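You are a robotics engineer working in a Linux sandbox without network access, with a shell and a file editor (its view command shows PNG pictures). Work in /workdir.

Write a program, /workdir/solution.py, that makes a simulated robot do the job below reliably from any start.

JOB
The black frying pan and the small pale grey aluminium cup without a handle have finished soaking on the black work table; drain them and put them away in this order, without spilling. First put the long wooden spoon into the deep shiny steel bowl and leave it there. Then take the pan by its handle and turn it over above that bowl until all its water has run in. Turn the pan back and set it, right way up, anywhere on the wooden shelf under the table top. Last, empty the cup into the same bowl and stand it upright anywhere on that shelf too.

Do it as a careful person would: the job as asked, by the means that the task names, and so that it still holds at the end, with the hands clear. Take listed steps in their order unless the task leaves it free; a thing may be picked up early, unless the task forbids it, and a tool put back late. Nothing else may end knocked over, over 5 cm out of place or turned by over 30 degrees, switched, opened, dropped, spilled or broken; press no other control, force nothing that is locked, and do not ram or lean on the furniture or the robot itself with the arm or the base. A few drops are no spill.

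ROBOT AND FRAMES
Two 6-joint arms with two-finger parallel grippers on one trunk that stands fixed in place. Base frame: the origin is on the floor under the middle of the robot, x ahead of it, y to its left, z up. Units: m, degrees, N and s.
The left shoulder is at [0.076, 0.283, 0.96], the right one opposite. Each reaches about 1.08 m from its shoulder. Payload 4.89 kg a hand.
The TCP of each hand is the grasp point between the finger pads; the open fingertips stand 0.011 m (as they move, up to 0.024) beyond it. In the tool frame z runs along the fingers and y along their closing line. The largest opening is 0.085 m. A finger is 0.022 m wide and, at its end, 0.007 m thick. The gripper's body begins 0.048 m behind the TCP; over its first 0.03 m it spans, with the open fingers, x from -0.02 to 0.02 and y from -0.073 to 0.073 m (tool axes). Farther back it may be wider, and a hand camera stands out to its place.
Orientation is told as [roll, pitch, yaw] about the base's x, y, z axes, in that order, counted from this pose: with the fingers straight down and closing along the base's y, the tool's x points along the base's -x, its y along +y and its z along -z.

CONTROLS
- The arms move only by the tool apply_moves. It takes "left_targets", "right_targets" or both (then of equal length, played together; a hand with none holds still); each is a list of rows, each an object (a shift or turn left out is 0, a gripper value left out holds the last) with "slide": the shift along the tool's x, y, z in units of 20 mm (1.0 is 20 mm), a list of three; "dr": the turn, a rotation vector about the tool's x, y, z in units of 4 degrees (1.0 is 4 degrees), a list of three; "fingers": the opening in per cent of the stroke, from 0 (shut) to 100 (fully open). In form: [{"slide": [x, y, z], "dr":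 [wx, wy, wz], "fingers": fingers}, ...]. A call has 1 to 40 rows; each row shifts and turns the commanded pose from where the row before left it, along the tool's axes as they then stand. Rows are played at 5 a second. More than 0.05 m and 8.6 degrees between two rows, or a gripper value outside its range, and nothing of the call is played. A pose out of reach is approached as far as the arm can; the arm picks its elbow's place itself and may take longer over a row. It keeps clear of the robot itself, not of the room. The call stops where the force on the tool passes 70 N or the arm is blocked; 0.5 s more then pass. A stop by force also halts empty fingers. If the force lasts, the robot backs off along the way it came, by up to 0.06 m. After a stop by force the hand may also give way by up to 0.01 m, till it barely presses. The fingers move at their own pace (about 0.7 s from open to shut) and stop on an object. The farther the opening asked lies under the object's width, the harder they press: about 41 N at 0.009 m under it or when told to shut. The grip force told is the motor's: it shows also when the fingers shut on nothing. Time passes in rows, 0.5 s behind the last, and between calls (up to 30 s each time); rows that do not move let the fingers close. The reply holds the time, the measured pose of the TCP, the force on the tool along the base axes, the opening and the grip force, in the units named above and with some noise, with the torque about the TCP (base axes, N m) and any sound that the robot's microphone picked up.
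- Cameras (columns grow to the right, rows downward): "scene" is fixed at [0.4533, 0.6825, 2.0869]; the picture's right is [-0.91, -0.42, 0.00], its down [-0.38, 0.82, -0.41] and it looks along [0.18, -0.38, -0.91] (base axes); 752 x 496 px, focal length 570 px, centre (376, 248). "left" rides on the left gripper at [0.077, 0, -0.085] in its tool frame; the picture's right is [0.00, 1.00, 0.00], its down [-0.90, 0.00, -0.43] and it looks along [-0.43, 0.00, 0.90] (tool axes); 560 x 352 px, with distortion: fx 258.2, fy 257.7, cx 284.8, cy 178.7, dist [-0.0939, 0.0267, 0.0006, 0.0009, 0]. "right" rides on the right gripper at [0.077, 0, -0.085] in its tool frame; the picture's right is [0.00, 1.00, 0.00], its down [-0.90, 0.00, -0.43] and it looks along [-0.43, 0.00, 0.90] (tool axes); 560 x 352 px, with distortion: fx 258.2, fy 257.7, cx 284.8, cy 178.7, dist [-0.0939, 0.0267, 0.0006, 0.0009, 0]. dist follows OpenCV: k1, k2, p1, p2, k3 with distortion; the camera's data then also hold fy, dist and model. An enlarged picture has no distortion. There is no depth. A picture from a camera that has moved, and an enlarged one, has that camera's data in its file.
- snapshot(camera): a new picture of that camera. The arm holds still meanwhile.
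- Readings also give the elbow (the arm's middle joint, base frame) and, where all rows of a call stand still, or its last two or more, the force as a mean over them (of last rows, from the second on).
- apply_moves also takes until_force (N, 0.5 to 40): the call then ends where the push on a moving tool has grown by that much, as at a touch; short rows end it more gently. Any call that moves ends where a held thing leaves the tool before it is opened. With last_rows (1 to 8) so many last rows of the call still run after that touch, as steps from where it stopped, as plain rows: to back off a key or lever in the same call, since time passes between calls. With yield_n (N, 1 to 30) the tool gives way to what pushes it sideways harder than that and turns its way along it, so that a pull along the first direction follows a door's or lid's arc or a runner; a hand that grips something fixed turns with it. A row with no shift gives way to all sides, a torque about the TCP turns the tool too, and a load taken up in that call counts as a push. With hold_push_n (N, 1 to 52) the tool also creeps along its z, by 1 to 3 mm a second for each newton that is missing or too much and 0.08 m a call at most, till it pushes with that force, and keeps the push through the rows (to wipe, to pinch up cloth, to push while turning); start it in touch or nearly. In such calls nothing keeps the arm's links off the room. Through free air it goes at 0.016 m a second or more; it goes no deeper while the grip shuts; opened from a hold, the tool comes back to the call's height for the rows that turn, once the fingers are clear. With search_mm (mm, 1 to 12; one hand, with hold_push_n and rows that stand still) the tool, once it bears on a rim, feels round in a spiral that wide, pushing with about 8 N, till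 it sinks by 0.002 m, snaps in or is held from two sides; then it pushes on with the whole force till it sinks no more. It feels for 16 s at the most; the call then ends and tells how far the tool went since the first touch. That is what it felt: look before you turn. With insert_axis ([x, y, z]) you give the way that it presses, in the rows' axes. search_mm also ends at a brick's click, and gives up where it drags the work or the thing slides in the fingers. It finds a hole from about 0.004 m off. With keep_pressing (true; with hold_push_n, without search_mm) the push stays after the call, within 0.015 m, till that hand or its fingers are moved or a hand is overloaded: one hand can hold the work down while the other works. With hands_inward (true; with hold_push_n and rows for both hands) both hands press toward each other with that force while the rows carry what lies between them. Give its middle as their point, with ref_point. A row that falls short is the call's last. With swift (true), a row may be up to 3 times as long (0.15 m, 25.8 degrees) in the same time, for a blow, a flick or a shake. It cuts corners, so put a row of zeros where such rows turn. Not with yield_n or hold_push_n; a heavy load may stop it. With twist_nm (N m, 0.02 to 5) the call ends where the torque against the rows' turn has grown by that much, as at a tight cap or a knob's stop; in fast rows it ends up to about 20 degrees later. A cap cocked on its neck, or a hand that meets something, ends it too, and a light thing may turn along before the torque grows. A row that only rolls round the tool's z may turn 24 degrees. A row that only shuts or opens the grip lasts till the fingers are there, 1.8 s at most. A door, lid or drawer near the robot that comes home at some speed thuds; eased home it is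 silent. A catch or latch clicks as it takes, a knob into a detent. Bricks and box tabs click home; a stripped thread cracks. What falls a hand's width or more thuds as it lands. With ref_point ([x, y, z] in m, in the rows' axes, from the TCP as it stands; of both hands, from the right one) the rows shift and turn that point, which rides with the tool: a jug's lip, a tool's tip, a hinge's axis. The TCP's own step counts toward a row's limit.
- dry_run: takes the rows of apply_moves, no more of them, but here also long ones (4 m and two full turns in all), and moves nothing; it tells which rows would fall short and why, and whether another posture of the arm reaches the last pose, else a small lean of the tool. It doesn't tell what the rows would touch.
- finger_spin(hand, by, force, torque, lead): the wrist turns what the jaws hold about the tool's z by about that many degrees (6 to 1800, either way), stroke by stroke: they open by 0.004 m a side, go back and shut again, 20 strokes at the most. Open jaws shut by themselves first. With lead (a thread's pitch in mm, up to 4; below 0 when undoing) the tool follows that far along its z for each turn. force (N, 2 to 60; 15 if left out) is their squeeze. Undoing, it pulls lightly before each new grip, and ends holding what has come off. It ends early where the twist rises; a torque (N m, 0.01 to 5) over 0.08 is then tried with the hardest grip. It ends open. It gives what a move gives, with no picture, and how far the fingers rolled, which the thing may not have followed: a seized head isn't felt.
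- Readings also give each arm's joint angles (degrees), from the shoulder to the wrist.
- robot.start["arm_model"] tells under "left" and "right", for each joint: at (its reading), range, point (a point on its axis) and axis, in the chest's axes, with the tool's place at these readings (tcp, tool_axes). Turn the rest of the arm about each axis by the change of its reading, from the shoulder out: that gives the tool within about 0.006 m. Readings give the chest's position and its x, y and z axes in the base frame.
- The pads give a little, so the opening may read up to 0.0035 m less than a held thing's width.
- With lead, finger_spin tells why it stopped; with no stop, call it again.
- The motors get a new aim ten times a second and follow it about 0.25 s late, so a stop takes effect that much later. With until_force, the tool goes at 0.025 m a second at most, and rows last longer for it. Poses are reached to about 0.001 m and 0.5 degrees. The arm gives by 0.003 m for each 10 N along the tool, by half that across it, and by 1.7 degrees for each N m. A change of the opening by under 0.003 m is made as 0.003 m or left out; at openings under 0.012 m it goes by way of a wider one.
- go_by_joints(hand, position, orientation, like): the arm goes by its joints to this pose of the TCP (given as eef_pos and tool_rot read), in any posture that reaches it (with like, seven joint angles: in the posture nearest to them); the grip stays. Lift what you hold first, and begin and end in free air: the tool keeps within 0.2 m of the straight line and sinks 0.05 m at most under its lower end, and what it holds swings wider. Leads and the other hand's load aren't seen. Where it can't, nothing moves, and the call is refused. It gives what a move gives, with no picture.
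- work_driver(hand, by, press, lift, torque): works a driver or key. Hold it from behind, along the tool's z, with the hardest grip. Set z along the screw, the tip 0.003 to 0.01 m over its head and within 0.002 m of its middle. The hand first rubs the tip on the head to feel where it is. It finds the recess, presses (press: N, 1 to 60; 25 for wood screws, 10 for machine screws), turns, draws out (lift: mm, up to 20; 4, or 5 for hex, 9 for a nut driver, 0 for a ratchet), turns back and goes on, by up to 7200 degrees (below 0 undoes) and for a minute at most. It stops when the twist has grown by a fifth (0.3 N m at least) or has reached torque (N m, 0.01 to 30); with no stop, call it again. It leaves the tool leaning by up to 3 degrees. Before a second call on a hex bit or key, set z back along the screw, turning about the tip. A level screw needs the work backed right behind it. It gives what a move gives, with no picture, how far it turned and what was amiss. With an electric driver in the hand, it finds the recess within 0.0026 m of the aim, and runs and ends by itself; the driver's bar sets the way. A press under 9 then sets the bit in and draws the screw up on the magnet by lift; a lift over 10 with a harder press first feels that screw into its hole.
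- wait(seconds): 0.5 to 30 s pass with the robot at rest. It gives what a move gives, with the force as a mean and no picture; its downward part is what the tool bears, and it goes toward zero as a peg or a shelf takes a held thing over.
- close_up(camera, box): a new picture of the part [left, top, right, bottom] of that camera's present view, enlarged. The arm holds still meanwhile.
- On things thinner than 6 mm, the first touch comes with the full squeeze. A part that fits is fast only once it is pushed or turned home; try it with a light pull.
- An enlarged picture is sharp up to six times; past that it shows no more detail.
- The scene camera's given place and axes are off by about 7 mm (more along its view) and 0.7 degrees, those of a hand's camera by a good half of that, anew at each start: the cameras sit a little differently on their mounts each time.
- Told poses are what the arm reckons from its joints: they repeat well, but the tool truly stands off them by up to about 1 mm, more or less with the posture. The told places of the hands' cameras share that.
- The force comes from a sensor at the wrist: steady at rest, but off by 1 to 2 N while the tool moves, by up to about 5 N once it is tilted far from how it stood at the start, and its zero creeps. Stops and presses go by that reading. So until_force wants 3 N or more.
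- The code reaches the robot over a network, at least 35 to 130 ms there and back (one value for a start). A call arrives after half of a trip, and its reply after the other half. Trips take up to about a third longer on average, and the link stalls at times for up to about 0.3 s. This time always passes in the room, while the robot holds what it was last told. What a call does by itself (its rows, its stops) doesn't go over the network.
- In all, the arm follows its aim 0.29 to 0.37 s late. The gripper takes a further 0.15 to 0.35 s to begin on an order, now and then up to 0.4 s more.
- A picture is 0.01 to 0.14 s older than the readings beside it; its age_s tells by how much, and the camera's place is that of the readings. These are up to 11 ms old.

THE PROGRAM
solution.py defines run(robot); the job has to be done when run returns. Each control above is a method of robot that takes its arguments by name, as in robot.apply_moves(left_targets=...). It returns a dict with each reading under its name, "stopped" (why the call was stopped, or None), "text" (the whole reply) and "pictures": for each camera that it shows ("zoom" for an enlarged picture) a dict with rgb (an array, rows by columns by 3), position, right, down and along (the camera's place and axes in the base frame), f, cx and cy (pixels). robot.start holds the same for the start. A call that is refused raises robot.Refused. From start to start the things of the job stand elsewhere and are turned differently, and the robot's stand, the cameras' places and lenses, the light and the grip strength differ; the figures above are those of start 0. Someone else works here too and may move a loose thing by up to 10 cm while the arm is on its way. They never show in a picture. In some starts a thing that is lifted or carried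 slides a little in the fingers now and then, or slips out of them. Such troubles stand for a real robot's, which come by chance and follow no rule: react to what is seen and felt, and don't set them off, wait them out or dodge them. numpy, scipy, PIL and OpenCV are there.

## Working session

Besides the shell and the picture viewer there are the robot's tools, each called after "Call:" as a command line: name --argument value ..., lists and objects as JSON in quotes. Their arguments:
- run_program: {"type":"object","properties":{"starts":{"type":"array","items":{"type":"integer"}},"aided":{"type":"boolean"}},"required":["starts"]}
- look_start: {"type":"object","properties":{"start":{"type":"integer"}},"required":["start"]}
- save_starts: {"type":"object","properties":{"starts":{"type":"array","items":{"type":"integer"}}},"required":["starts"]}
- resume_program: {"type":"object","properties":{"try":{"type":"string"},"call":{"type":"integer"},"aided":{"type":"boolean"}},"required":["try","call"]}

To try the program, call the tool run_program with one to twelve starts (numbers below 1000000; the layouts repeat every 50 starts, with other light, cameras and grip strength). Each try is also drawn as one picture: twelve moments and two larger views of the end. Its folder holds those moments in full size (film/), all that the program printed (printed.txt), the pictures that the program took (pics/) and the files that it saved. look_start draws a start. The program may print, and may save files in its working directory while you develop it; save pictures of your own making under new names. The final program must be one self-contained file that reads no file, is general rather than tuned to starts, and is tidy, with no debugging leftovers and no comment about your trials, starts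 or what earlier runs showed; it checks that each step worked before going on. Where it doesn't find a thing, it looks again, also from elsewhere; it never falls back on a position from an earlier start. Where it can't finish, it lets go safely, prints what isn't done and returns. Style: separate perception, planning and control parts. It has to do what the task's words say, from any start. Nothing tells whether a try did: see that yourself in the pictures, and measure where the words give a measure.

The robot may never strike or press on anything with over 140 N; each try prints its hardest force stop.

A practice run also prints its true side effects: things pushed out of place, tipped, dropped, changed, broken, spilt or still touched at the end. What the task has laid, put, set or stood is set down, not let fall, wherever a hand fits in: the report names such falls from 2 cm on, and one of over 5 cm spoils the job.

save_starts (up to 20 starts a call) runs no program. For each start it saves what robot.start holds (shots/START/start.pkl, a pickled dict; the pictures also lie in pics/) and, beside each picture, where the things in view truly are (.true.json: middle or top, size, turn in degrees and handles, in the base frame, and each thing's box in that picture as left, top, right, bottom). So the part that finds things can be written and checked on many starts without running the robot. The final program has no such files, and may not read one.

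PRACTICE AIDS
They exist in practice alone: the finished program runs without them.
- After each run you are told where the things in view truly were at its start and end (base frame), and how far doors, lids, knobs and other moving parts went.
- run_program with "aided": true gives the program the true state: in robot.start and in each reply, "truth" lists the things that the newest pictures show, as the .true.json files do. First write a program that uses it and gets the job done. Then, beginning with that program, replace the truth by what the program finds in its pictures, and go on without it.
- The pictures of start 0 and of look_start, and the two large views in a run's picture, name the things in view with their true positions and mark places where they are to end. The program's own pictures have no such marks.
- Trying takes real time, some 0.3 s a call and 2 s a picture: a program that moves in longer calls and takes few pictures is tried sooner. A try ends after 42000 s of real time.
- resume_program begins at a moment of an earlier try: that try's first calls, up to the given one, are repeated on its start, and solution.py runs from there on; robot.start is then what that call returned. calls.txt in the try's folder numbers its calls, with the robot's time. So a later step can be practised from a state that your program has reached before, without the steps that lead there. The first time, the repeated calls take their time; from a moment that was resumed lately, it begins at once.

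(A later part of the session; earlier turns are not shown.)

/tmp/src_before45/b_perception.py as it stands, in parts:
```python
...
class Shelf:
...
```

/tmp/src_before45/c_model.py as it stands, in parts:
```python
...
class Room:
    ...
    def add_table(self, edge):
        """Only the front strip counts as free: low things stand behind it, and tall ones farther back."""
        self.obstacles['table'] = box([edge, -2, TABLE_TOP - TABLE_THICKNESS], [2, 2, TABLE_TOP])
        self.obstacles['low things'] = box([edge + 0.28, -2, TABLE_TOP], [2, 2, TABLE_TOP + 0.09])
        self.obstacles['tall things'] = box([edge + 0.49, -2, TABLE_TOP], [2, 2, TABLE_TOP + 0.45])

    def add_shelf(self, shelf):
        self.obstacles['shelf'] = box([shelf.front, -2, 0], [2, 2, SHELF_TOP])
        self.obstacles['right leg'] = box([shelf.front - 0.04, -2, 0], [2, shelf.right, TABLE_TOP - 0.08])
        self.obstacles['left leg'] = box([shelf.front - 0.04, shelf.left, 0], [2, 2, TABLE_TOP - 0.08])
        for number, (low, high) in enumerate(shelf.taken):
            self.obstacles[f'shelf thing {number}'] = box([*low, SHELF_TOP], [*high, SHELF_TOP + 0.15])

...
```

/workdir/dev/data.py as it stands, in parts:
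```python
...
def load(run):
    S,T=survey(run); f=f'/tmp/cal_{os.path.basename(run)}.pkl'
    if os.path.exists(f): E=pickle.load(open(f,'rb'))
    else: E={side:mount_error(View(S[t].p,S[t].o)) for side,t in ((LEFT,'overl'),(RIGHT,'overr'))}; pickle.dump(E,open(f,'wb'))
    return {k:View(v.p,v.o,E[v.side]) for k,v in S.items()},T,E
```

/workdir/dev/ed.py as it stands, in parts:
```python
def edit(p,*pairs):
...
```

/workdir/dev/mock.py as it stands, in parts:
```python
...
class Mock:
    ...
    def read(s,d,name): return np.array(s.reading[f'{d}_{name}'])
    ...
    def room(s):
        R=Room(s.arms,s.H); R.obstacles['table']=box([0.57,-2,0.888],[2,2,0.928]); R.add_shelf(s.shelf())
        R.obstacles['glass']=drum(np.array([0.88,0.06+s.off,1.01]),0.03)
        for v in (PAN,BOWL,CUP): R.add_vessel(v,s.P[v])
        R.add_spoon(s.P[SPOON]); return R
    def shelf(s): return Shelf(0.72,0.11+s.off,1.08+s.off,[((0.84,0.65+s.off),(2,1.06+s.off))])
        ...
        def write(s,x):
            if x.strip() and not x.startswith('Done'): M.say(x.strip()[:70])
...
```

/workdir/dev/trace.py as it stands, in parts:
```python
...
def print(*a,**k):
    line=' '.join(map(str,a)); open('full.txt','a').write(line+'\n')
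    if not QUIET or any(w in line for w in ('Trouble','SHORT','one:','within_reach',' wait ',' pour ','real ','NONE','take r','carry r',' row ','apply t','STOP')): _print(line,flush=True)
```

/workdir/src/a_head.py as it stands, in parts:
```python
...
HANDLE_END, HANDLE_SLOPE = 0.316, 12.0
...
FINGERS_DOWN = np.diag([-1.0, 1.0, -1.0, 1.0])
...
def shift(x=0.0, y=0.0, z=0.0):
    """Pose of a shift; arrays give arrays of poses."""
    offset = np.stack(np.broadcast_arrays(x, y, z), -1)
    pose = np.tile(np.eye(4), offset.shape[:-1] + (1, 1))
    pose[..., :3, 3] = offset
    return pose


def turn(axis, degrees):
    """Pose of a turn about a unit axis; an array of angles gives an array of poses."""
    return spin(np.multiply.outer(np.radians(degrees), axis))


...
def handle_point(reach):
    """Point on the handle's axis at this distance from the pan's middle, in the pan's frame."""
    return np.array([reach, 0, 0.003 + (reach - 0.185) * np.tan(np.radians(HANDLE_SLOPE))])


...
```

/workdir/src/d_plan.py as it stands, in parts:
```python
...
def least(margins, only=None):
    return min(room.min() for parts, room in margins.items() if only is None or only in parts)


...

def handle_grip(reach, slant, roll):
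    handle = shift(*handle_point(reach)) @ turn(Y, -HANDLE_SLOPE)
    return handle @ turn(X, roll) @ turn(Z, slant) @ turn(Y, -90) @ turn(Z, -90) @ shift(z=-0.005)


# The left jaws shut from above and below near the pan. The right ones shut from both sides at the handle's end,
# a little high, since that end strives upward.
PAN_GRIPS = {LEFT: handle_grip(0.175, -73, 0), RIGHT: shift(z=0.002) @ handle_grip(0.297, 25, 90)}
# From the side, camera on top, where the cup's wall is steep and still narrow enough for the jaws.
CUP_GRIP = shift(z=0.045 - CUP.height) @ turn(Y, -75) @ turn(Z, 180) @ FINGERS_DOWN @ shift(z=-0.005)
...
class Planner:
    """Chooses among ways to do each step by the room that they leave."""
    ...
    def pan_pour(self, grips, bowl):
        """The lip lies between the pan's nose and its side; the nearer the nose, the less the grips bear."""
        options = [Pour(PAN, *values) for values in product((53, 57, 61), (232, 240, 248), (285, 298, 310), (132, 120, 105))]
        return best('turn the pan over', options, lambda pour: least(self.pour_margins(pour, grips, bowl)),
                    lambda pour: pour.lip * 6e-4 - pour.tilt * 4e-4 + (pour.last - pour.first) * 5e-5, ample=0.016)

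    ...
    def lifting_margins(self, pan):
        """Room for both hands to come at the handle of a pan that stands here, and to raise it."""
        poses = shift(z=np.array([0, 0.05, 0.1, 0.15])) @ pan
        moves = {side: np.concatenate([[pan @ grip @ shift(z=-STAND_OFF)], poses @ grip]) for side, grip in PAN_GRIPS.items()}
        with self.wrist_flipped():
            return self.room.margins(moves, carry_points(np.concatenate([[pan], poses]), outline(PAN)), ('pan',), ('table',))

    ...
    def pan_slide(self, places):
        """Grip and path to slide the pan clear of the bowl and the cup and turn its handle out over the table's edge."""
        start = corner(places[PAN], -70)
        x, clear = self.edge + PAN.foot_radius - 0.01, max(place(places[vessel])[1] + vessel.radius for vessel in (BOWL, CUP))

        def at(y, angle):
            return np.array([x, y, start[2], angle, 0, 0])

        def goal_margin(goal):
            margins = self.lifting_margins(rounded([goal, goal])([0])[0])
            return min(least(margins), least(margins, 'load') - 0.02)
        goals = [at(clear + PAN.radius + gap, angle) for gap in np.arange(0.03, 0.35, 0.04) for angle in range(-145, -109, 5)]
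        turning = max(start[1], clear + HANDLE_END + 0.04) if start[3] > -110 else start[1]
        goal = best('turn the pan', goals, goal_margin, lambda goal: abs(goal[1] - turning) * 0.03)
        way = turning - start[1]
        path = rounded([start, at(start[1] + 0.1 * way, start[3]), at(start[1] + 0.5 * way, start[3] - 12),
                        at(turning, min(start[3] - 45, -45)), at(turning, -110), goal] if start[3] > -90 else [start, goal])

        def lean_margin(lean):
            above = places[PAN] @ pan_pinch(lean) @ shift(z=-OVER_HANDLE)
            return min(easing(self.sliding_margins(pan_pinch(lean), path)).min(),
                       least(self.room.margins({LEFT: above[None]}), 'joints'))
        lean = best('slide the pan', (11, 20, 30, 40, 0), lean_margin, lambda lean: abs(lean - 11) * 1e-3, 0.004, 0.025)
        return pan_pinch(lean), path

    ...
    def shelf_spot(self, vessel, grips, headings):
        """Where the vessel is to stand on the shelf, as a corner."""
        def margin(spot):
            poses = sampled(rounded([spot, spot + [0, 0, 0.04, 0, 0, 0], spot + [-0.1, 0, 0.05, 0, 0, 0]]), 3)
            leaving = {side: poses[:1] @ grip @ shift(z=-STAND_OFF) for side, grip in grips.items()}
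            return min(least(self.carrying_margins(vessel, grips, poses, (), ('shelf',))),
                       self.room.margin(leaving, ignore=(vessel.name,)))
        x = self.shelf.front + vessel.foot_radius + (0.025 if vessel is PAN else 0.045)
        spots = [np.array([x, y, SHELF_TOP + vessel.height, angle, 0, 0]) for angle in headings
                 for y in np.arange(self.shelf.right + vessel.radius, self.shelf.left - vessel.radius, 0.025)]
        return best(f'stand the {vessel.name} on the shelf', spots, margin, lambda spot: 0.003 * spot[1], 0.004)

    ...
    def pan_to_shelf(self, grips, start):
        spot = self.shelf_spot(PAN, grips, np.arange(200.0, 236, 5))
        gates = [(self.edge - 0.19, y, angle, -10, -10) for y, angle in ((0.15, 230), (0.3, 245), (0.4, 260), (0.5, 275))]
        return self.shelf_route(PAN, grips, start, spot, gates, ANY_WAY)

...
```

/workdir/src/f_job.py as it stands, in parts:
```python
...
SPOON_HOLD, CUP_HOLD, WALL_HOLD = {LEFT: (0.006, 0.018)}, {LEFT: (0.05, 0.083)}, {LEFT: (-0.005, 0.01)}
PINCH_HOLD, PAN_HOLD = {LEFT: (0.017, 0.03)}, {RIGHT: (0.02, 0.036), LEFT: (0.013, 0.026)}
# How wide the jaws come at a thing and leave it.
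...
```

```bash
cd /workdir; cat dev/mock.py; cat dev/trace.py; cat dev/base.py; cat build.sh; cat /tmp/m.sh; cat dev/ed.py; cat dev/load.py
```

```text
"""Kinematic stand-in for the robot: tests planning and recovery logic offline. usage: mock.py mode k..."""
import pickle,time,json,glob,sys,io,contextlib,traceback
for f in ('a_head','b_perception','c_model','d_plan','e_control','f_job'): exec(compile(open(f'/workdir/src/{f}.py').read(),f,'exec'))
np.set_printoptions(suppress=True,precision=3,linewidth=220)
def layout(k):
    T={}
    for f in glob.glob(f'/workdir/shots/{k}/pics/*.true.json'):
        for t in json.load(open(f))['things']: T[t['name'].split()[-1]]=t
    return T
class Refused(Exception): pass
class Mock:
    Refused=Refused
    def __init__(s,seed,mode):
        s.rng=rng=np.random.default_rng(seed); k=seed%40; s.mode=mode
        s.start=pickle.load(open(f'/workdir/shots/{k}/start.pkl','rb')); T=layout(k)
        s.off=off=round((T.get('pan') or T['spoon'])['centre'][1]-0.5,1)
        b,c=np.array(T['bowl']['centre'][:2]),np.array(T['cup']['centre'][:2])
        if 'o' in mode: s.off=off=rng.choice([-0.2,-0.1,0.1,0.2,0.3])
        if 'r' in mode:
            while 1:
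                b=np.array([rng.uniform(0.64,0.82),off+rng.uniform(0.11,0.25)]); c=np.array([rng.uniform(0.61,0.81),off+rng.uniform(-0.19,0.24)])
                if np.linalg.norm(b-c)>0.145 and np.linalg.norm(b-(0.73,0.5+off))>0.25: break
        s.P={PAN:shift(0.73,0.5+off,0.976),BOWL:shift(*b,1.029),CUP:shift(*c,1.008),SPOON:shift(0.731,0.35+off,0.985)@turn(Z,90)}
        s.desc=f'off{off} b{b-(0,off)} c{c-(0,off)}'
        s.reading=s.start; s.H={d:Control.pose(s,d) for d in BOTH}; s.arms={d:ArmModel(s.start,d) for d in BOTH}
        s.o={d:STROKE for d in BOTH}; s.grip={}; s.t=0; s.n=0; s.log=[]; s.worst={}; s.poured=[]; s.inbowl=False; s.cpu=time.process_time()
        s.move=s.slip=None
        if 'm' in mode: s.move=[[BOWL,BOWL,CUP,PAN,SPOON][rng.integers(5)],rng.uniform(0.15,0.35),rng.integers(3),False]
        if 's' in mode: s.slip=([SPOON,CUP,PAN][rng.integers(3)],rng.uniform(0.01,0.05))
        if s.slip and s.slip[0] is SPOON: s.slip=(SPOON,rng.uniform(0.01,0.25))
    def read(s,d,name): return np.array(s.reading[f'{d}_{name}'])
    def say(s,*a): s.log.append(f'#{s.n} '+' '.join(map(str,a)))
    def dry_run(s,**kw): return {'text':'every row is in reach'}
    def reply(s,stopped=None,text=''):
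        s.n+=1; r={'stopped':stopped,'t':s.t,'text':text}; th=s.thing()
        for d in BOTH:
            up=th is PAN and (place(s.P[PAN])[2]>0.98 or 0.4755<place(s.P[PAN])[2]<0.9)
            r.update({f'{d}_eef_pos':place(s.H[d]).copy(),f'{d}_tool_rot':Rotation.from_matrix((s.H[d]@FINGERS_DOWN)[:3,:3]).as_euler('xyz',degrees=True),
              f'{d}_opening':s.o[d],f'{d}_grasp_force':40 if d in s.grip or s.o[d]==0 else 0,f'{d}_wrist_force':[0,0,-5*up],f'{d}_joint angles':np.insert(s.arms[d].joints(s.H[d][None])[0],2,0)})
        return r
    def thing(s): return next((g[0] for g in s.grip.values()),None)
    def room(s):
        R=Room(s.arms,s.H); R.obstacles['table']=box([0.57,-2,0.888],[2,2,0.928]); R.add_shelf(s.shelf())
        R.obstacles['glass']=drum(np.array([0.88,0.06+s.off,1.01]),0.03)
        for v in (PAN,BOWL,CUP): R.add_vessel(v,s.P[v])
        R.add_spoon(s.P[SPOON]); return R
    def shelf(s): return Shelf(0.72,0.11+s.off,1.08+s.off,[((0.84,0.65+s.off),(2,1.06+s.off))])
    def centre(s,th): return place(s.P[th]@shift(0.15 if th is SPOON else 0))
    def disturb(s):
        if not s.move: return
        th,dist,count,near=s.move
        pts=[place(h) for h in s.H.values()]+([s.centre(s.thing())] if s.thing() not in(None,th) else [])
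        now=min(np.linalg.norm(p-s.centre(th)) for p in pts)<dist+(0.1 if th is PAN else 0)
        s.move[3]=now
        if not now or near or s.thing() is th or s.centre(th)[2]<0.9 or (th is SPOON and s.inbowl): return
        s.move[2]-=1
        if count>(2 if th is BOWL else 1 if th is PAN else 0)*0 and th in(BOWL,PAN): return
        for _ in range(200):
            a=s.rng.uniform(0,6.28); d=s.rng.uniform(0.04,0.1)*np.array([np.cos(a),np.sin(a),0]); c=s.centre(th)+d
            if th is SPOON:
                if np.linalg.norm(d)>0.06: continue
            elif not(0.57+th.foot_radius+0.01<c[0]<0.89-th.radius*0.8) or any(np.linalg.norm((c-s.centre(v))[:2])<v.radius+th.radius+0.01 for v in(PAN,BOWL,CUP) if v is not th and s.centre(v)[2]>0.9): continue
            s.P[th]=moved(s.P[th],d)
            if (th is BOWL and s.inbowl) or (th is PAN and not s.inbowl and s.thing() is None): s.P[SPOON]=moved(s.P[SPOON],d)
            s.say('MOVED',getattr(th,'name','spoon'),d,'dist',round(dist,2)); break
        s.move=None
    def drop(s,th):
        p=s.P[th]
        if th is SPOON:
            tip=place(p)-place(s.P[BOWL]); s.inbowl=np.hypot(*tip[:2])<0.06 and tip[2]<-0.05
            if s.inbowl: s.P[th]=spoon_in_bowl(s.P[BOWL],heading(p),41.5)
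            else:
                c=s.centre(th); s.P[th]=shift(*c[:2],0.985 if np.linalg.norm((c-s.centre(PAN))[:2])<0.1 else 0.936)@turn(Z,heading(p))@shift(-0.15)
        else:
            q=standing(th,p); s.P[th]=q
            if abs(place(p)[2]-place(q)[2])>0.01: s.say('fell',th.name,round(place(p)[2]-place(q)[2],3))
    def fingers(s,d,o):
        if o>0:
            th=s.grip.pop(d,(None,))[0]; s.o[d]=o
            if th is not None and not s.grip: s.drop(th)
            return
        s.o[d]=0.0
        for th in (SPOON,PAN,CUP):
            q=inverse(s.P[th])@s.H[d]; x,y,z=place(q); w=None
            if th is SPOON and 0.09<x<0.29 and np.hypot(y,z)<0.024: w=0.011
            if th is PAN and 0.16<x<0.32 and np.linalg.norm(place(q)-handle_point(x))<0.016: w=0.03 if x>0.25 else 0.024 if q[2,2]<-0.7 else 0.0195
            if th is CUP and -0.06<z<0: w=0.076 if np.hypot(x,y)<0.015 else 0.002 if abs(np.hypot(x,y)-0.04)<0.012 else None
            if w: s.o[d]=w; s.grip[d]=(th,q)
    def apply_moves(s,until_force=None,**kw):
        rows={k.split('_')[0]:v for k,v in kw.items()}; n=len(next(iter(rows.values()))); assert 0<n<=40 and all(len(r)==n for r in rows.values())
        s.t+=0.5
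        for r in sum(rows.values(),[]):
            if np.linalg.norm(r.get('slide',0))*0.02>0.05 or np.linalg.norm(r.get('dr',0))*4>8.6: s.say('REFUSED'); raise Refused('row too long')
        for i in range(n):
            s.t+=0.2
            for d in rows:
                r=rows[d][i]
                if 'fingers' in r and i==0: s.fingers(d,r['fingers']/100*STROKE)
                new=s.H[d]@shift(*np.array(r.get('slide',[0,0,0]))*0.02)@spin(np.radians(np.array(r.get('dr',[0,0,0]))*4))
                J=s.arms[d].joints(np.array([s.H[d],new])); L=s.arms[d].limits
                if difference(s.arms[d].tool_poses(J)[1],new)[0]>0.003 or np.any(J[1]<L[:,0]) or np.any(J[1]>L[:,1]) or np.abs(J[1]-J[0]).max()>35:
                    s.say('UNREACHABLE',d,place(new),J.round(0).tolist()); return s.reply(None,'out of reach')
                s.H[d]=new
            th=s.thing(); load=None; name=getattr(th,'name','spoon')
            if th is not None:
                d=next(iter(s.grip)); s.P[th]=s.H[d]@inverse(s.grip[d][1]); p=s.P[th]
                load=carry_points(p[None],np.outer(np.linspace(0,0.3,8),X) if th is SPOON else outline(th))
                if th is not SPOON and p[2,2]<np.cos(np.radians(25)) and th not in s.poured:
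                    rim=carry_points(p,ring(th.radius,0,180)); miss=np.linalg.norm((rim[rim[:,2].argmin()]-place(s.P[BOWL]))[:2]); s.poured.append(th)
                    if miss>0.035: s.say('SPILT',name,round(miss,3))
                if s.slip and th is s.slip[0] and s.centre(th)[2]-(0.985 if th is SPOON else 0.928+th.height)>s.slip[1]:
                    s.say('SLIP',name); s.slip=None
                    for d in s.grip: s.o[d]=0.0
                    s.grip={}; s.drop(th); return s.reply('the held thing left the tool')
                floor=0.936 if th is SPOON else 0.928 if place(p)[2]>0.9 else 0.425
                if th is SPOON and not np.linalg.norm((place(p)-place(s.P[BOWL]))[:2])<0.07 and abs(p[2,0])<0.2: floor=0.985
                if until_force and load[0,:,2].min()<floor+0.001: return s.reply('force')
            if 'slide' in next(iter(rows.values()))[i]:
                M=s.room().margins({d:s.H[d][None] for d in rows},load,(name,) if th else (),('table','shelf')+(('bowl',) if th is not PAN or s.P[PAN][2,2]<0.99 else ())+(('pan',) if th is SPOON else ()))
                for key,v in M.items():
                    if key[1] in('joints',): continue
                    near={'pan':PAN,'cup':CUP,'spoon':SPOON}.get(key[1])
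                    if key[0]!='load' and near and abs(s.o[key[0]])>0.02 and min(np.linalg.norm(place(s.H[key[0]])-q) for q in carry_points(s.P[near],np.array([[0.18,0,0],[0.3,0,0.03]] if near is PAN else [[0.135,0,0]] if near is SPOON else [[0,0,-0.02]])))<(0.085 if near is CUP else 0.05): continue
                    if key==(LEFT,'pan') and (th is SPOON or not s.inbowl) or key==(LEFT,'bowl') and (th is SPOON or s.inbowl and np.linalg.norm(place(s.H[LEFT])-s.centre(SPOON))<0.08): continue
                    if v[0]<s.worst.get(key,(0.004,))[0]: s.worst[key]=(round(float(v[0]),3),s.n)
            s.disturb()
        return s.reply()
    def go_by_joints(s,hand,position,orientation,like):
        p=shift(*position); p[:3,:3]=Rotation.from_euler('xyz',orientation,degrees=True).as_matrix(); s.H[hand]=p@FINGERS_DOWN; s.arms[hand].flipped=like[5]<0; s.t+=12; return s.reply()
    def wait(s,seconds): s.t+=seconds; return s.reply()
    def snapshot(s,camera):
        c=s.H[camera]@CAMERA; s.n+=1; return {'pictures':{camera:{**s.start['pictures'][camera],'position':place(c),'right':c[:3,0],'down':c[:3,1],'along':c[:3,2]}}}
    def close_up(s,camera,box): s.n+=1; return {'pictures':{'zoom':s.start['pictures'][SCENE]}}
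def visible(views,pts,need=0.25): return max(look_up(v.free,v.pixels(pts[None])).mean() for v in views)>need
def noise(k): return shift(*M.rng.normal(0,k,2),0)
def find_vessel(views,v,guess,reach=0.13):
    p=M.P[v]
    if np.all(np.abs(place(p)-place(guess))<np.r_[np.ones(2)*reach+0.01,0.012]) and visible(views,carry_points(p,ring(v.radius))): return noise(0.001)@(p if v is PAN else shift(*place(p)))
def spoon_seen(views): return visible(views,carry_points(M.P[SPOON],np.outer(np.linspace(0,0.3,20),X)))
def find_lying_spoon(views,middle,reach): return M.P[SPOON] if not M.inbowl and spoon_seen(views) and np.all(np.abs(M.centre(SPOON)[:2]-middle[:2])<reach) else None
def fit_spoon(views,g): return M.P[SPOON] if spoon_seen(views) and difference(g[0],M.P[SPOON])[0]<0.025 else None
def find_spoon_in_bowl(views,bowl): return M.P[SPOON] if M.inbowl and spoon_seen(views) and difference(bowl,M.P[BOWL])[0]<0.02 else None
def cup_grip_now(view,tool,grip): return grip
mount_error=lambda v:np.eye(4); aim_error=lambda v,p:np.eye(4); find_table_edge=lambda v:0.57+M.rng.uniform(-0.002,0.008); find_shelf=lambda v:M.shelf()
_best=best
def best(what,options,margin,*a,**k):
    options=list(options)
    try: return _best(what,options,margin,*a,**k)
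    except Trouble:
        o=max(options,key=margin); seen=[]; orig=Room.margins
        def m(s,*a,**k): r=orig(s,*a,**k); seen.append(r); return r
        Room.margins=m; v=margin(o); Room.margins=orig
        w=min(seen,key=least); key=min(w,key=lambda q:w[q].min()); M.say(f'noroom {what} {v:.3f}','/'.join(key),f'{w[key].min():.3f}@{w[key].argmin()}/{len(w[key])}'); raise
def go(arg):
    global M
    M=Mock(*arg); out=io.StringIO(); t=time.process_time()
    class O:
        def write(s,x):
            if x.strip() and not x.startswith('Done'): M.say(x.strip()[:70])
    try:
        with contextlib.redirect_stdout(O()): run(M)
    except Exception: M.say(traceback.format_exc()[-900:])
    ok=M.inbowl and M.poured==[PAN,CUP] and all(place(M.P[v])[2]<0.6 for v in(PAN,CUP)) and not any('SPILT' in l or 'Not done' in l for l in M.log)
    log=[l for i,l in enumerate(M.log) if l.split(' ',1)[1] not in [x.split(' ',1)[1] for x in M.log[:i]]]
    return ok,bool(log or M.worst),f"{arg[0]} {'ok' if ok else 'FAIL'} {M.desc} t{M.t:.0f} cpu{time.process_time()-t:.0f} {' '.join('/'.join(k)+str(v) for k,v in M.worst.items())} "+' | '.join(log[:9])
if __name__=='__main__':
    from multiprocessing import Pool
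    mode=sys.argv[1]; ks=sum([list(range(*map(int,a.split('-')))) if '-' in a else [int(a)] for a in sys.argv[2:]],[]); good=0
    with Pool(2) as p:
        for ok,note,text in p.imap(go,[(k,mode) for k in ks]):
            good+=ok
            if not ok or 'v' in mode or (note and 'q' not in mode): print(text,flush=True)
    print(good,'of',len(ks))

# ---- dev: trace of the job against the truth (appended only in development builds)
STOP_AT=None; GUARD=False
_run=run; W=None
def dcorner(p,true):
    c=corner(p,heading(true))-corner(true,heading(true)); return f'{(c[:3]*1000).round(0).astype(int).tolist()} h{c[3]:.1f} p{c[4]:.1f} r{c[5]:.1f}'
def _wrap(name,show):
    f=globals()[name]
    def g(*a,**k):
        t=time.process_time(); r=f(*a,**k); print(f'   t={W.t:.0f} #{W.n}',name,show(r,*a),f'cpu{time.process_time()-t:.1f}',flush=True); return r
    globals()[name]=g
def _cam(v): return 'scene' if not isinstance(v,HandView) else 'hand'
def _tv(r,views,V,guess,*a):
    t=W.truth.get(V.name); e=''
    if r is not None and t: e=dcorner(r,true_pose(t))
    return f"{V.name} {[_cam(v) for v in views]} d{np.linalg.norm(views[0].eye-place(guess)):.2f} fit{find_vessel.fit:.2f} {'NONE' if r is None else place(r)} {e}"
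_wrap('find_vessel',_tv)
_wrap('fit_spoon',lambda r,*a:f"fit{getattr(fit_spoon,'fit',0):.2f} "+('NONE' if r is None else dcorner(r,true_pose(W.truth['spoon'])) if 'spoon' in W.truth else str(corner(r))))
_wrap('cup_grip_now',lambda r,*a:f'{cup_grip_now.fit[0]:.2f} {(cup_grip_now.fit[1]*[1000,1000,1]).round(0)}')
_wrap('aim_error',lambda r,*a:f'{aim_error.fit[0]:.2f} {aim_error.fit[1]}')
_wrap('find_shelf',lambda r,*a:r and f'{r.front:.3f} {r.right:.3f} {r.left:.3f} {np.round(r.taken,2).tolist()}')
def _method(cls,name,show=None):
    f=getattr(cls,name)
    def g(s,*a,**k):
        if name==STOP_AT: print('STOP at',name,W.n,'real',round(time.time()-W.t0)); raise Woke()
        t=time.process_time(); r=f(s,*a,**k)
        if show: print(f'   t={W.t:.0f} #{W.n}',name,show(s,r,*a),flush=True)
        elif time.process_time()-t>2: print('   cpu',name,round(time.process_time()-t,1))
        return r
    setattr(cls,name,g)
def _state(s,r,*a):
    C=s.control; out=[f"{d[0]} F{r1(C.read(d,'wrist_force'))} o{C.read(d,'opening')*1000:.1f} g{C.read(d,'grasp_force'):.0f}" for d in C.loaded]
    n=getattr(s.load,'name','spoon')
    if 'truth' in W.start and C.loaded and LOOK:
        W.truth.pop(n,None); W.snapshot(camera=C.loaded[0]); t=W.truth.get(n)
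        if t and n!='spoon':
            ref=np.array([[0.088,0,-0.005],[0.247,0,0.016]]) if n=='pan' else np.array([[0,0,-0.04]])
            out.append(f"in hand {((carry_points(inverse(s.held()),np.array([t['centre'],*t.get('handles',[])]))-ref)*1000).round(0).astype(int).tolist()} tilt{t['tilt']} foot{t['foot_top_z'][0]}")
    return ' | '.join(out)
LOOK=True
JOB=None
_init=Job.__init__
def _ji(s,robot):
    global JOB; _init(s,robot); JOB=s
Job.__init__=_ji
_play=Control.play
def _pl(s,moves,*a,**k):
    r=_play(s,moves,*a,**k)
    for d in moves:
        e=difference(s.aims[d],s.pose(d))
        if e[0]>0.015 or e[1]>5:
            print('SHORT',d,np.round(e,3),[l for l in s.reading['text'].split('\n') if not l.startswith(('left_','right_','chest','t:'))]); P=JOB.planner
            i=np.argmin(np.abs(moves[d]-s.pose(d)).sum((1,2))); M=P.room.margins({d:moves[d]})
            print('  row',i,len(moves[d]),[s.read(x,'joint angles').tolist() for x in BOTH],P.arms[d].joints(moves[d])[i:i+3].round(0).tolist(),{k[1]:v[i:i+3].round(3).tolist() for k,v in M.items() if v[i:i+3].min()<0.1},flush=True)
    return r
Control.play=_pl
def run(robot):
    global W
    W=Watch(robot,GUARD)
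    for n in ('take','carry','pour'): _method(Job,n,_state)
    for n in ('survey_shelf','put_spoon_into_bowl','turn_pan','lift_pan','drain_pan','drain_and_shelve_pan','fetch_cup','lift_cup','drain_cup','set_cup_down','set_pan_down'): _method(Job,n,lambda s,r,*a:'done')
    for n in ('pan_pour','cup_pour'): _method(Planner,n,lambda s,r,*a:f'{r.lip} {r.first} {r.last} {r.tilt}')
    _method(Job,'within_reach',lambda s,r,*a:f'{r.lip} {r.first} {r.last} {r.tilt}')
    _method(Control,'wait',lambda s,r,*a:_state(JOB,r))
    for n in ('transit','route','spoon_place','pan_slide','shelf_spot'): _method(Planner,n)
    try: _run(W)
    except Woke: print('ENDED')
    print('real',round(time.time()-W.t0),'sim',round(W.t))
QUIET=False
_print=print
def print(*a,**k):
    line=' '.join(map(str,a)); open('full.txt','a').write(line+'\n')
    if not QUIET or any(w in line for w in ('Trouble','SHORT','one:','within_reach',' wait ',' pour ','real ','NONE','take r','carry r',' row ','apply t','STOP')): _print(line,flush=True)

import os, time, pickle, sys, json
from types import SimpleNamespace as NS
np.set_printoptions(suppress=True, precision=3, linewidth=200)
class Woke(BaseException): pass
def r1(v): return np.round(v,1).tolist()
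class Watch:
    """Dev wrapper: logs calls, keeps the truth of each picture, and can abort when the water wakes."""
    def __init__(s, robot, guard=True):
        s.r=robot; s.start=dict(robot.start); s.Refused=robot.Refused; s.t=robot.start['t']; s.guard=guard; s.n=0; s.truth={}; s.verbose=False; s.awake=False; s.note(robot.start); s.t0=time.time()
        if 'arm_model' not in s.start: s.start['arm_model']=pickle.load(open('/workdir/shots/0/start.pkl','rb'))['arm_model']
    def note(s,rep):
        for t in rep.get('truth',[]): s.truth[t['name'].split()[-1]]=t
    def __getattr__(s,name):
        def call(**kw):
            t0=time.time(); rep=getattr(s.r,name)(**kw); real=time.time()-t0; s.n+=1; s.note(rep)
            if 'pictures' in rep and rep['pictures'] and 'truth' in rep:
                open('truth.jsonl','a').write(json.dumps({'n':s.n,'cam':list(rep['pictures']),'truth':rep['truth']})+'\n')
            if 't' in rep and name not in('snapshot','close_up'):
                sim=rep['t']-s.t; s.t=rep['t']; s.last=rep
                slow=real>25+9*sim
                if s.verbose or rep.get('stopped') or (slow and not s.awake and s.n<85):
                    print(f'  #{s.n} {name[:5]} t={s.t:.1f} real={real:.0f}/{sim:.1f}',*[f"| {d[0]} F{r1(rep[d+'_wrist_force'])} T{np.round(rep[d+'_wrist_torque'],2).tolist()} o{rep[d+'_opening']*1000:.1f}" for d in (s.verbose or ('left',))],(rep.get('stopped') or '')[:70],flush=True)
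                s.awake=slow
                if slow and s.guard: raise Woke()
            return rep
        return call
def start_number(): return int(os.getcwd().split('start')[-1].split('_')[0])
def true_pose(t):
    n=t['name'].split()[-1]; c=np.array(t['centre'])
    if n=='pan':
        h=np.array(t['handles'][0]); a=np.degrees(np.arctan2(h[1]-c[1],h[0]-c[0])); return shift(c[0],c[1],t['foot_top_z'][0]+0.048)@turn(Z,a)@shift(-0.088)
    if n=='spoon':
        h=np.array(t['handles'][0]); a=np.degrees(np.arctan2(h[1]-c[1],h[0]-c[0])); d=h-c
        return shift(*c)@turn(Z,a)@turn(Y,-np.degrees(np.arctan2(d[2]+0.001,np.hypot(*d[:2]))))@shift(-0.1495,0,0.001)
    return shift(c[0],c[1],t['foot_top_z'][1])
def brief(t): return f"{t['name'].split()[-1]} c{t['centre']} yaw{t['yaw']} tilt{t['tilt']} z{t['foot_top_z']} h{t.get('handles')}"
#!/bin/bash
# build.sh final | build.sh dev 'extra python'
cd /workdir; S="src/a_head.py src/b_perception.py src/c_model.py src/d_plan.py src/e_control.py src/f_job.py"
if [ "$1" = final ]; then cat $S | grep -v '\.fit = ' > solution.py; else cat $S dev/base.py <(echo) dev/trace.py <(echo "$2") > solution.py; fi
python3 -m py_compile solution.py
cd /workdir; export OMP_NUM_THREADS=1 OPENBLAS_NUM_THREADS=1; python3 dev/mock.py "$@" 2>&1 | cut -c1-330
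def edit(p,*pairs):
    s=open(p).read()
    for a,b in pairs:
        if isinstance(a,tuple):
            i=s.index(a[0]); j=s.index(a[1],i) if a[1] else len(s); s=s[:i]+b+s[j:]
        else:
            assert s.count(a)==1,(p,a,s.count(a)); s=s.replace(a,b)
    open(p,'w').write(s)
import json,glob,pickle,sys,os,time
for f in ('a_head','b_perception','c_model','d_plan'): exec(open(f'/workdir/src/{f}.py').read())
from PIL import Image
np.set_printoptions(suppress=True,precision=3,linewidth=220)
def pic(path):
    j=json.load(open(path[:-4]+'.json')); j={k:(np.array(v) if isinstance(v,list) else v) for k,v in j.items()}
    j['rgb']=np.array(Image.open(path).convert('RGB')); return j
```

```bash
cd /workdir; cat dev/e11.py; ls runs | tail -12; grep -n "take\|carry\|wait\| pour" runs/045_start79/full.txt | cut -c1-230 | tail -30
```

```text
exec(open('/workdir/dev/load.py').read())
from multiprocessing import Pool
st=pickle.load(open('/workdir/shots/0/start.pkl','rb'))
H={LEFT:shift(0.45,0.33,1.28)@FINGERS_DOWN,RIGHT:shift(0.38,-0.04,1.28)@FINGERS_DOWN}
def key(m): k=min(m,key=lambda q:m[q].min()); return k[0][0]+k[1][:3]
def one(a):
    roll,slant=a
    P=Planner(st,H); P.edge=0.57; P.room.add_table(0.57); P.shelf=Shelf(0.72,0.11,1.08,[((0.84,0.65),(2,1.06))]); P.room.add_shelf(P.shelf)
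    G={LEFT:handle_grip(0.175,-73,0),RIGHT:handle_grip(0.297,slant,roll)}; PAN_GRIPS.update(G); out=[]
    for b in [(0.65,0.11),(0.65,0.25),(0.81,0.18),(0.65,0.34)]:
        bowl=shift(*b,1.029); P.room.add_vessel(BOWL,bowl); R=[]
        for lip,f,l in product((53,60),(225,240,255),(270,290,310)):
            m=P.pour_margins(Pour(PAN,lip,f,l,132),G,bowl); R.append((least(m),lip,f,l,key(m)))
        r=max(R); R=[]
        for gap,ang in product((0.03,0.11,0.19,0.27),range(-145,-109,7)):
            m=P.lifting_margins(shift(0.66,b[1]+0.225+gap,0.976)@turn(Z,ang)); R.append((least(m),gap,ang,key(m)))
        q=max(R); out.append(f'P{r[0]*1000:3.0f} {r[1]}/{r[2]}/{r[3]} {r[4]} L{q[0]*1000:3.0f} {q[2]} {q[3]}')
    R=[]
    with P.wrist_flipped():
        for y,ang in product(np.arange(0.26,0.6,0.05),range(195,246,10)):
            m=P.carrying_margins(PAN,G,np.array([shift(0.845,y,0.473)@turn(Z,ang),shift(0.745,y,0.523)@turn(Z,ang)]),(),('shelf',)); R.append((least(m),round(y,2),ang,key(m)))
    q=max(R)
    return f'roll{roll} sl{slant}: '+' | '.join(out)+f' | S{q[0]*1000:.0f} {q[1:]}'
with Pool(2) as p:
    for t in p.imap(one,[(90,25)]+[(r,s) for r in (0,180,25,-25,205,155) for s in (-40,-20,0,20,40)]): print(t,flush=True)
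038_start21
039_start60
040_start60
041_start60
042_start60
043_start60
044_start60
045_start16
045_start5
045_start53
045_start71
045_start79
17:   t=28 #16 take l F[-0.1, -0.4, 0.3] o10.6 g25
18:   t=31 #18 carry l F[0.2, -0.1, -1.1] o10.6 g25
20:   t=38 #22 carry l F[-0.6, 1.0, -0.4] o10.6 g25
30:   t=68 #39 take l F[-0.8, 0.4, 1.0] o24.3 g24 | in hand [[2, 0, 0], [2, -1, 0]] tilt0 foot0.928
31:   t=84 #42 carry l F[-1.2, 1.1, -0.8] o27.0 g25 | in hand [[17, -16, 0], [15, 15, 0]] tilt0 foot0.928
37:   t=117 #58 take r F[1.8, -1.3, -2.4] o30.4 g25 | l F[-2.7, 1.8, 1.1] o19.8 g24 | in hand [[1, 1, 0], [1, 1, 0]] tilt0 foot0.928
38:   t=121 #60 carry r F[2.9, 1.6, 4.9] o30.4 g25 | l F[-2.4, 0.1, -16.0] o19.8 g25 | in hand [[1, 1, -5], [0, 1, 4]] tilt1 foot0.946
39:   t=124 #62 carry r F[2.8, 1.9, 6.0] o30.4 g24 | l F[-2.9, -0.1, -16.4] o19.8 g25 | in hand [[0, 0, 1], [0, 0, 1]] tilt1 foot0.961
43:   t=140 #66 carry r F[0.7, -0.7, 6.0] o30.4 g24 | l F[-0.9, 2.8, -16.1] o19.8 g25 | in hand [[0, 0, 0], [1, -1, 0]] tilt1 foot1.183
45:   t=145 #69 carry r F[1.5, -0.3, 6.2] o30.4 g25 | l F[-1.9, 2.1, -15.9] o20.1 g25 | in hand [[-1, 0, -1], [0, 0, 1]] tilt1 foot1.05
49:   t=168 #76 wait r F[2.9, 3.3, 2.9] o30.8 g24 | l F[-2.2, -0.4, -16.9] o19.8 g24 | in hand [[-2, -3, 13], [-1, 3, -1]] tilt130 foot0.978
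51:   t=181 #79 carry r F[2.1, 0.5, 3.8] o30.8 g25 | l F[-2.0, 1.8, -13.2] o20.5 g25 | in hand [[-2, -8, -2], [-2, -1, 3]] tilt2 foot1.044
52:   t=181 #80 pour r F[2.1, 0.5, 3.8] o30.8 g25 | l F[-2.0, 1.8, -13.2] o20.5 g25 | in hand [[-2, -8, -2], [-2, -1, 3]] tilt2 foot1.044
53:   t=183 #82 carry r F[-0.4, 0.1, 2.8] o30.8 g25 | l F[-0.7, 2.0, -13.3] o20.5 g25 | in hand [[-1, -5, -3], [-2, -1, 3]] tilt2 foot1.083
```

```bash
cd /workdir; cp -r src /tmp/src_before46; python3 - <<'E'
exec(open('dev/ed.py').read())
edit('src/d_plan.py',
(("# The left jaws shut from above","# From the side, camera on top"),"""# Both hands shut from above and below: the left one bears the pan at its neck, the right one holds the handle's end down.
# That end strives sideways as the pan tilts, so the right jaws sit a little to that side.
PAN_GRIPS = {LEFT: handle_grip(0.175, -73), RIGHT: shift(y=0.003) @ handle_grip(0.297, 0)}
"""),
("def handle_grip(reach, slant, roll):","def handle_grip(reach, slant):"),
("handle @ turn(X, roll) @ turn(Z, slant)","handle @ turn(Z, slant)"),
("product((53, 57, 61), (232, 240, 248), (285, 298, 310)","product((53, 57, 61), (225, 235, 245), (285, 298, 310)"),
)
edit('src/f_job.py',
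("PINCH_HOLD, PAN_HOLD = {LEFT: (0.017, 0.03)}, {RIGHT: (0.02, 0.036), LEFT: (0.013, 0.026)}","PINCH_HOLD, PAN_HOLD = {LEFT: (0.017, 0.04)}, {RIGHT: (0.012, 0.04), LEFT: (0.012, 0.04)}"))
edit('dev/mock.py',("w=0.03 if x>0.25 else","w=0.024 if x>0.25 else"))
E
/tmp/m.sh n 0-40
```

```text
5 FAIL off0.1 b[0.718 0.118] c[ 0.615 -0.056] t410 cpu42  #68 noroom bring the pan to the shelf 0.007 load/right leg 0.007@41/42 | #68 Trouble: there is no room to bring the pan to the shelf | #149 Not done: drain the pan and set it on the shelf; empty the cup and sta
25 ok off0.0 b[0.647 0.222] c[ 0.609 -0.139] t359 cpu18  #71 UNREACHABLE left [0.353 0.32  1.149] [[-29.0, -54.0, 127.0, -35.0, -64.0, 107.0], [-28.0, -54.0, 129.0, -34.0, -66.0, 107.0]] | #72 Trouble: an arm cannot follow its way
32 FAIL off0.2 b[0.79  0.226] c[ 0.666 -0.018] t13 cpu3  #10 noroom turn the pan 0.003 right/table 0.003@1/5 | #10 Trouble: there is no room to turn the pan | #16 Not done: put the spoon into the bowl; drain the pan and set it on the
33 FAIL off0.1 b[0.77 0.2 ] c[0.624 0.227] t415 cpu46  #67 noroom bring the pan to the shelf 0.007 load/right leg 0.007@41/42 | #67 Trouble: there is no room to bring the pan to the shelf | #148 Not done: drain the pan and set it on the shelf; empty the cup and sta
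37 of 40
```

```bash
cd /workdir; python3 - <<'E'
s=open('dev/e11.py').read()
s=s.replace("G={LEFT:handle_grip(0.175,-73,0),RIGHT:handle_grip(0.297,slant,roll)}","G={LEFT:handle_grip(0.175,-73),RIGHT:shift(y=0.003)@shift(*handle_point(0.297))@turn(Y,-HANDLE_SLOPE)@turn(X,roll)@turn(Z,slant)@turn(Y,-90)@turn(Z,-90)@shift(z=-0.005)}")
s=s.replace("[(90,25)]+[(r,s) for r in (0,180,25,-25,205,155) for s in (-40,-20,0,20,40)]","[(r,s) for r in (0,12,24,36) for s in (-10,0,10,20,30)]")
s=s.replace("[(0.65,0.11),(0.65,0.25),(0.81,0.18),(0.65,0.34)]","[(0.65,0.11),(0.65,0.25),(0.79,0.43),(0.65,0.45)]")
open('dev/e12.py','w').write(s)
E
OMP_NUM_THREADS=1 python3 dev/e12.py
```

```text
roll0 sl-10: P 21 60/225/290 lits L 18 -138 ljoi | P 12 53/225/310 lits L 15 -124 ltab | P 12 60/240/310 llow L  3 -117 ljoi | P  2 60/255/310 lits L  0 -117 ljoi | S10 (np.float64(0.26), 215, 'rjoi')
roll0 sl0: P 17 60/225/290 rjoi L 18 -138 ljoi | P 20 60/225/310 lits L 15 -124 ltab | P 12 60/240/310 llow L  3 -117 ljoi | P  2 60/255/310 lits L  0 -117 ljoi | S11 (np.float64(0.26), 215, 'lrig')
roll0 sl10: P 12 60/255/290 lits L 18 -138 ljoi | P 20 60/225/310 lits L 15 -124 ltab | P  8 60/240/290 lits L -5 -138 ljoi | P  2 60/255/310 lits L-11 -117 rtab | S11 (np.float64(0.26), 215, 'lrig')
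roll0 sl20: P 17 60/240/290 lits L 18 -138 ljoi | P 20 60/225/310 lits L 15 -124 ltab | P-20 60/255/310 rjoi L -0 -138 lits | P  2 60/240/310 lits L -5 -138 lits | S11 (np.float64(0.26), 215, 'lrig')
roll0 sl30: P 19 60/225/290 rjoi L 15 -124 ltab | P 10 60/240/310 rjoi L -1 -138 ljoi | P-20 60/255/310 rjoi L -0 -138 lits | P-20 60/255/310 rjoi L  0 -138 rjoi | S9 (np.float64(0.26), 215, 'rjoi')
roll12 sl-10: P 20 60/225/290 rjoi L 18 -138 ljoi | P 12 53/225/310 lits L 15 -124 ltab | P 12 60/240/310 llow L  3 -117 ljoi | P  2 60/255/310 lits L  0 -117 ljoi | S8 (np.float64(0.26), 215, 'rjoi')
roll12 sl0: P 17 60/225/290 rjoi L 18 -138 ljoi | P 20 60/225/310 lits L 15 -124 ltab | P 12 60/240/310 llow L  3 -117 ljoi | P  2 60/255/310 lits L  0 -117 ljoi | S11 (np.float64(0.26), 215, 'lrig')
roll12 sl10: P 12 60/240/290 rjoi L 18 -138 ljoi | P 20 60/225/310 lits L 15 -124 ltab | P  8 60/240/290 lits L  0 -117 rtab | P  2 60/255/310 lits L -1 -117 rtab | S12 (np.float64(0.31), 215, 'rjoi')
roll12 sl20: P 17 60/240/290 lits L 18 -138 ljoi | P 20 60/225/310 lits L 15 -124 ltab | P-20 60/255/310 rjoi L  6 -110 ltab | P  2 60/240/310 lits L  0 -117 ljoi | S15 (np.float64(0.31), 215, 'rjoi')
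roll12 sl30: P 21 60/225/290 lits L 18 -138 ljoi | P 18 60/240/310 lits L 15 -124 ltab | P-20 60/255/310 rjoi L  4 -110 rtab | P-20 60/255/310 rjoi L  0 -117 ljoi | S16 (np.float64(0.31), 215, 'rjoi')
roll24 sl-10: P 20 60/225/290 rjoi L 18 -138 ljoi | P 12 53/225/310 lits L 15 -124 ltab | P 12 60/240/310 llow L  3 -117 ljoi | P  2 60/255/310 lits L  0 -117 ljoi | S5 (np.float64(0.26), 215, 'rjoi')
roll24 sl0: P 17 60/225/290 rjoi L 18 -138 ljoi | P 20 60/225/310 lits L 15 -124 ltab | P 12 60/240/310 llow L  3 -117 ljoi | P  2 60/255/310 lits L  0 -117 ljoi | S11 (np.float64(0.26), 215, 'lrig')
roll24 sl10: P 15 60/240/290 rjoi L 18 -138 ljoi | P 20 60/225/310 lits L 15 -124 ltab | P 12 60/225/310 llow L  6 -110 ltab | P  2 60/255/310 lits L  0 -117 ljoi | S15 (np.float64(0.31), 215, 'rjoi')
roll24 sl20: P 20 60/225/290 rjoi L 18 -138 ljoi | P 20 60/225/310 lits L 15 -124 ltab | P  0 60/225/290 rjoi L  6 -110 ltab | P  2 60/240/310 lits L  0 -117 ljoi | S16 (np.float64(0.31), 215, 'lbow')
roll24 sl30: P 21 60/225/290 lits L 18 -138 ljoi | P 20 60/225/310 lits L 15 -124 ltab | P-20 60/255/310 rjoi L  6 -110 ltab | P -3 60/225/310 rjoi L  0 -117 ljoi | S16 (np.float64(0.31), 215, 'lbow')
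roll36 sl-10: P 20 60/225/290 rjoi L 18 -138 ljoi | P 12 60/240/310 rjoi L 15 -124 ltab | P 12 60/240/310 llow L  3 -117 ljoi | P  2 60/255/310 lits L  0 -117 ljoi | S3 (np.float64(0.26), 225, 'rjoi')
roll36 sl0: P 17 60/225/290 rjoi L 18 -138 ljoi | P 20 60/225/310 lits L 15 -124 ltab | P 12 60/240/310 llow L  3 -117 ljoi | P  2 60/255/310 lits L  0 -117 ljoi | S11 (np.float64(0.26), 215, 'lrig')
roll36 sl10: P 17 60/240/290 rjoi L 18 -138 ljoi | P 20 60/225/310 lits L 15 -124 ltab | P 12 60/225/310 llow L  6 -110 ltab | P  2 60/255/310 lits L  0 -117 ljoi | S16 (np.float64(0.31), 215, 'lbow')
roll36 sl20: P 21 60/225/290 lits L 18 -138 ljoi | P 20 60/225/310 lits L 15 -124 ltab | P -4 60/225/290 lrig L  6 -110 ltab | P  2 60/240/310 lits L  0 -117 ljoi | S16 (np.float64(0.31), 215, 'lbow')
roll36 sl30: P 21 60/225/290 lits L 18 -138 ljoi | P 20 60/225/310 lits L 15 -124 ltab | P-20 60/255/310 rjoi L  6 -110 ltab | P  2 60/225/310 lits L  0 -117 ljoi | S16 (np.float64(0.31), 215, 'lbow')
```

```bash
cd /workdir; cat > dev/e13.py <<'E'
exec(open('/workdir/dev/load.py').read())
from multiprocessing import Pool
st=pickle.load(open('/workdir/shots/0/start.pkl','rb'))
H={LEFT:shift(0.45,0.33,1.28)@FINGERS_DOWN,RIGHT:shift(0.38,-0.04,1.28)@FINGERS_DOWN}
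def key(m): k=min(m,key=lambda q:m[q].min()); return k[0][0]+k[1][:3]
def one(a):
    roll,slant,ls=a
    P=Planner(st,H); P.edge=0.57; P.room.add_table(0.57); P.shelf=Shelf(0.72,0.11,1.08,[((0.84,0.65),(2,1.06))]); P.room.add_shelf(P.shelf)
    G={LEFT:handle_grip(0.175,ls),RIGHT:shift(y=0.003)@shift(*handle_point(0.297))@turn(Y,-HANDLE_SLOPE)@turn(X,roll)@turn(Z,slant)@turn(Y,-90)@turn(Z,-90)@shift(z=-0.005)}; PAN_GRIPS.update(G); out=[]
    for y in (0.4,0.5,0.6,0.7,0.75,0.8):
        R=[]
        for ang in range(-150,-100,2):
            m=P.lifting_margins(shift(0.66,y,0.976)@turn(Z,ang)); R.append((least(m),ang,key(m)))
        q=max(R); ok=[r[1] for r in R if r[0]>0.008]; out.append(f'{y}: {q[0]*1000:3.0f} {q[1]} {q[2]} n{len(ok)}')
    return f'roll{roll} sl{slant} {ls}: '+' | '.join(out)
with Pool(2) as p:
    for t in p.imap(one,[(90,25,-73)]+[(r,s,-73) for r in (0,12,24,36) for s in (-10,0,10)]): print(t,flush=True)
E
OMP_NUM_THREADS=1 python3 dev/e13.py; python3 - <<'E'
import json,glob,collections
c=collections.Counter()
for k in range(40):
    T={}
    for f in glob.glob(f'/workdir/shots/{k}/pics/*.true.json'):
        for t in json.load(open(f))['things']: T[t['name'].split()[-1]]=t
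    c[round((T.get('pan') or T['spoon'])['centre'][1]-0.5,1)]+=1
print(c)
E
```

```text
roll90 sl25 -73: 0.4:  18 -134 lits n12 | 0.5:  15 -124 ltab n7 | 0.6:  12 -116 ltab n4 | 0.7:  11 -114 ltab n1 | 0.75:   8 -112 ltab n0 | 0.8: -20 -102 rjoi n0
roll0 sl-10 -73: 0.4:  18 -134 lits n12 | 0.5:  15 -124 ltab n7 | 0.6:  12 -116 ltab n4 | 0.7:  11 -114 ltab n1 | 0.75:   5 -112 rtab n0 | 0.8:   2 -112 rtab n0
roll0 sl0 -73: 0.4:  18 -134 lits n12 | 0.5:  15 -124 ltab n7 | 0.6:  12 -116 ltab n3 | 0.7:   5 -116 ljoi n0 | 0.75:  -2 -116 ljoi n0 | 0.8:  -7 -116 ljoi n0
roll0 sl10 -73: 0.4:  18 -134 lits n12 | 0.5:  15 -124 ltab n6 | 0.6:   9 -120 ljoi n1 | 0.7:  -6 -118 rtab n0 | 0.75:  -4 -136 lits n0 | 0.8: -10 -122 ljoi n0
roll12 sl-10 -73: 0.4:  18 -134 lits n12 | 0.5:  15 -124 ltab n7 | 0.6:  12 -116 ltab n4 | 0.7:  11 -114 ltab n1 | 0.75:   5 -114 ljoi n0 | 0.8:  -1 -114 ljoi n0
roll12 sl0 -73: 0.4:  18 -134 lits n12 | 0.5:  15 -124 ltab n7 | 0.6:  12 -116 ltab n3 | 0.7:   5 -116 ljoi n0 | 0.75:  -2 -116 ljoi n0 | 0.8:  -7 -116 ljoi n0
roll12 sl10 -73: 0.4:  18 -134 lits n12 | 0.5:  15 -124 ltab n7 | 0.6:  12 -118 ltab n2 | 0.7:  -3 -106 rtab n0 | 0.75:  -3 -106 rtab n0 | 0.8:  -4 -112 rtab n0
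roll24 sl-10 -73: 0.4:  18 -134 lits n12 | 0.5:  15 -124 ltab n7 | 0.6:  12 -116 ltab n4 | 0.7:  10 -114 rtab n1 | 0.75:   5 -114 ljoi n0 | 0.8:  -1 -114 ljoi n0
roll24 sl0 -73: 0.4:  18 -134 lits n12 | 0.5:  15 -124 ltab n7 | 0.6:  12 -116 ltab n3 | 0.7:   5 -116 ljoi n0 | 0.75:  -2 -116 ljoi n0 | 0.8:  -7 -116 ljoi n0
roll24 sl10 -73: 0.4:  18 -134 lits n12 | 0.5:  15 -124 ltab n7 | 0.6:  12 -116 ltab n4 | 0.7:   6 -110 ltab n0 | 0.75:   6 -110 rtab n0 | 0.8:   5 -112 rtab n0
roll36 sl-10 -73: 0.4:  18 -134 lits n12 | 0.5:  15 -124 ltab n7 | 0.6:  12 -116 ltab n4 | 0.7:   5 -116 ljoi n0 | 0.75:   0 -114 rtab n0 | 0.8:  -4 -114 rtab n0
roll36 sl0 -73: 0.4:  18 -134 lits n12 | 0.5:  15 -124 ltab n7 | 0.6:  12 -116 ltab n3 | 0.7:   5 -116 ljoi n0 | 0.75:  -2 -116 ljoi n0 | 0.8:  -7 -116 ljoi n0
roll36 sl10 -73: 0.4:  18 -134 lits n12 | 0.5:  15 -124 ltab n7 | 0.6:  12 -116 ltab n4 | 0.7:  11 -114 ltab n1 | 0.75:   8 -112 ltab n0 | 0.8:   6 -112 ljoi n0
Counter({0.0: 37, 0.1: 2, 0.2: 1})
```

```bash
cd /workdir; python3 - <<'E'
exec(open('dev/ed.py').read())
edit('src/d_plan.py',
("handle_grip(0.297, 0)}","handle_grip(0.297, -5)}"),
("for gap in np.arange(0.03, 0.35, 0.04) for angle in range(-145, -109, 5)]","for gap in np.arange(0, 0.33, 0.025) for angle in range(-140, -109, 2)]"),
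("self.shelf.left - vessel.radius, 0.025)]","self.shelf.left - vessel.radius, 0.015)]"),
("np.arange(200.0, 236, 5)","np.arange(204.0, 236, 3)"),
)
E
/tmp/m.sh n 0-40
```

```text
5 FAIL off0.1 b[0.718 0.118] c[ 0.615 -0.056] t410 cpu58  #69 noroom bring the pan to the shelf 0.007 load/right leg 0.007@41/42 | #69 Trouble: there is no room to bring the pan to the shelf | #150 Not done: drain the pan and set it on the shelf; empty the cup and sta
32 FAIL off0.2 b[0.79  0.226] c[ 0.666 -0.018] t408 cpu31  #69 noroom stand the pan on the shelf -0.018 right/stand -0.018@0/3 | #69 Trouble: there is no room to stand the pan on the shelf | #150 Not done: drain the pan and set it on the shelf; empty the cup and sta
33 FAIL off0.1 b[0.77 0.2 ] c[0.624 0.227] t420 cpu56  #67 noroom bring the pan to the shelf 0.007 load/right leg 0.007@41/42 | #67 Trouble: there is no room to bring the pan to the shelf | #148 Not done: drain the pan and set it on the shelf; empty the cup and sta
37 of 40
```

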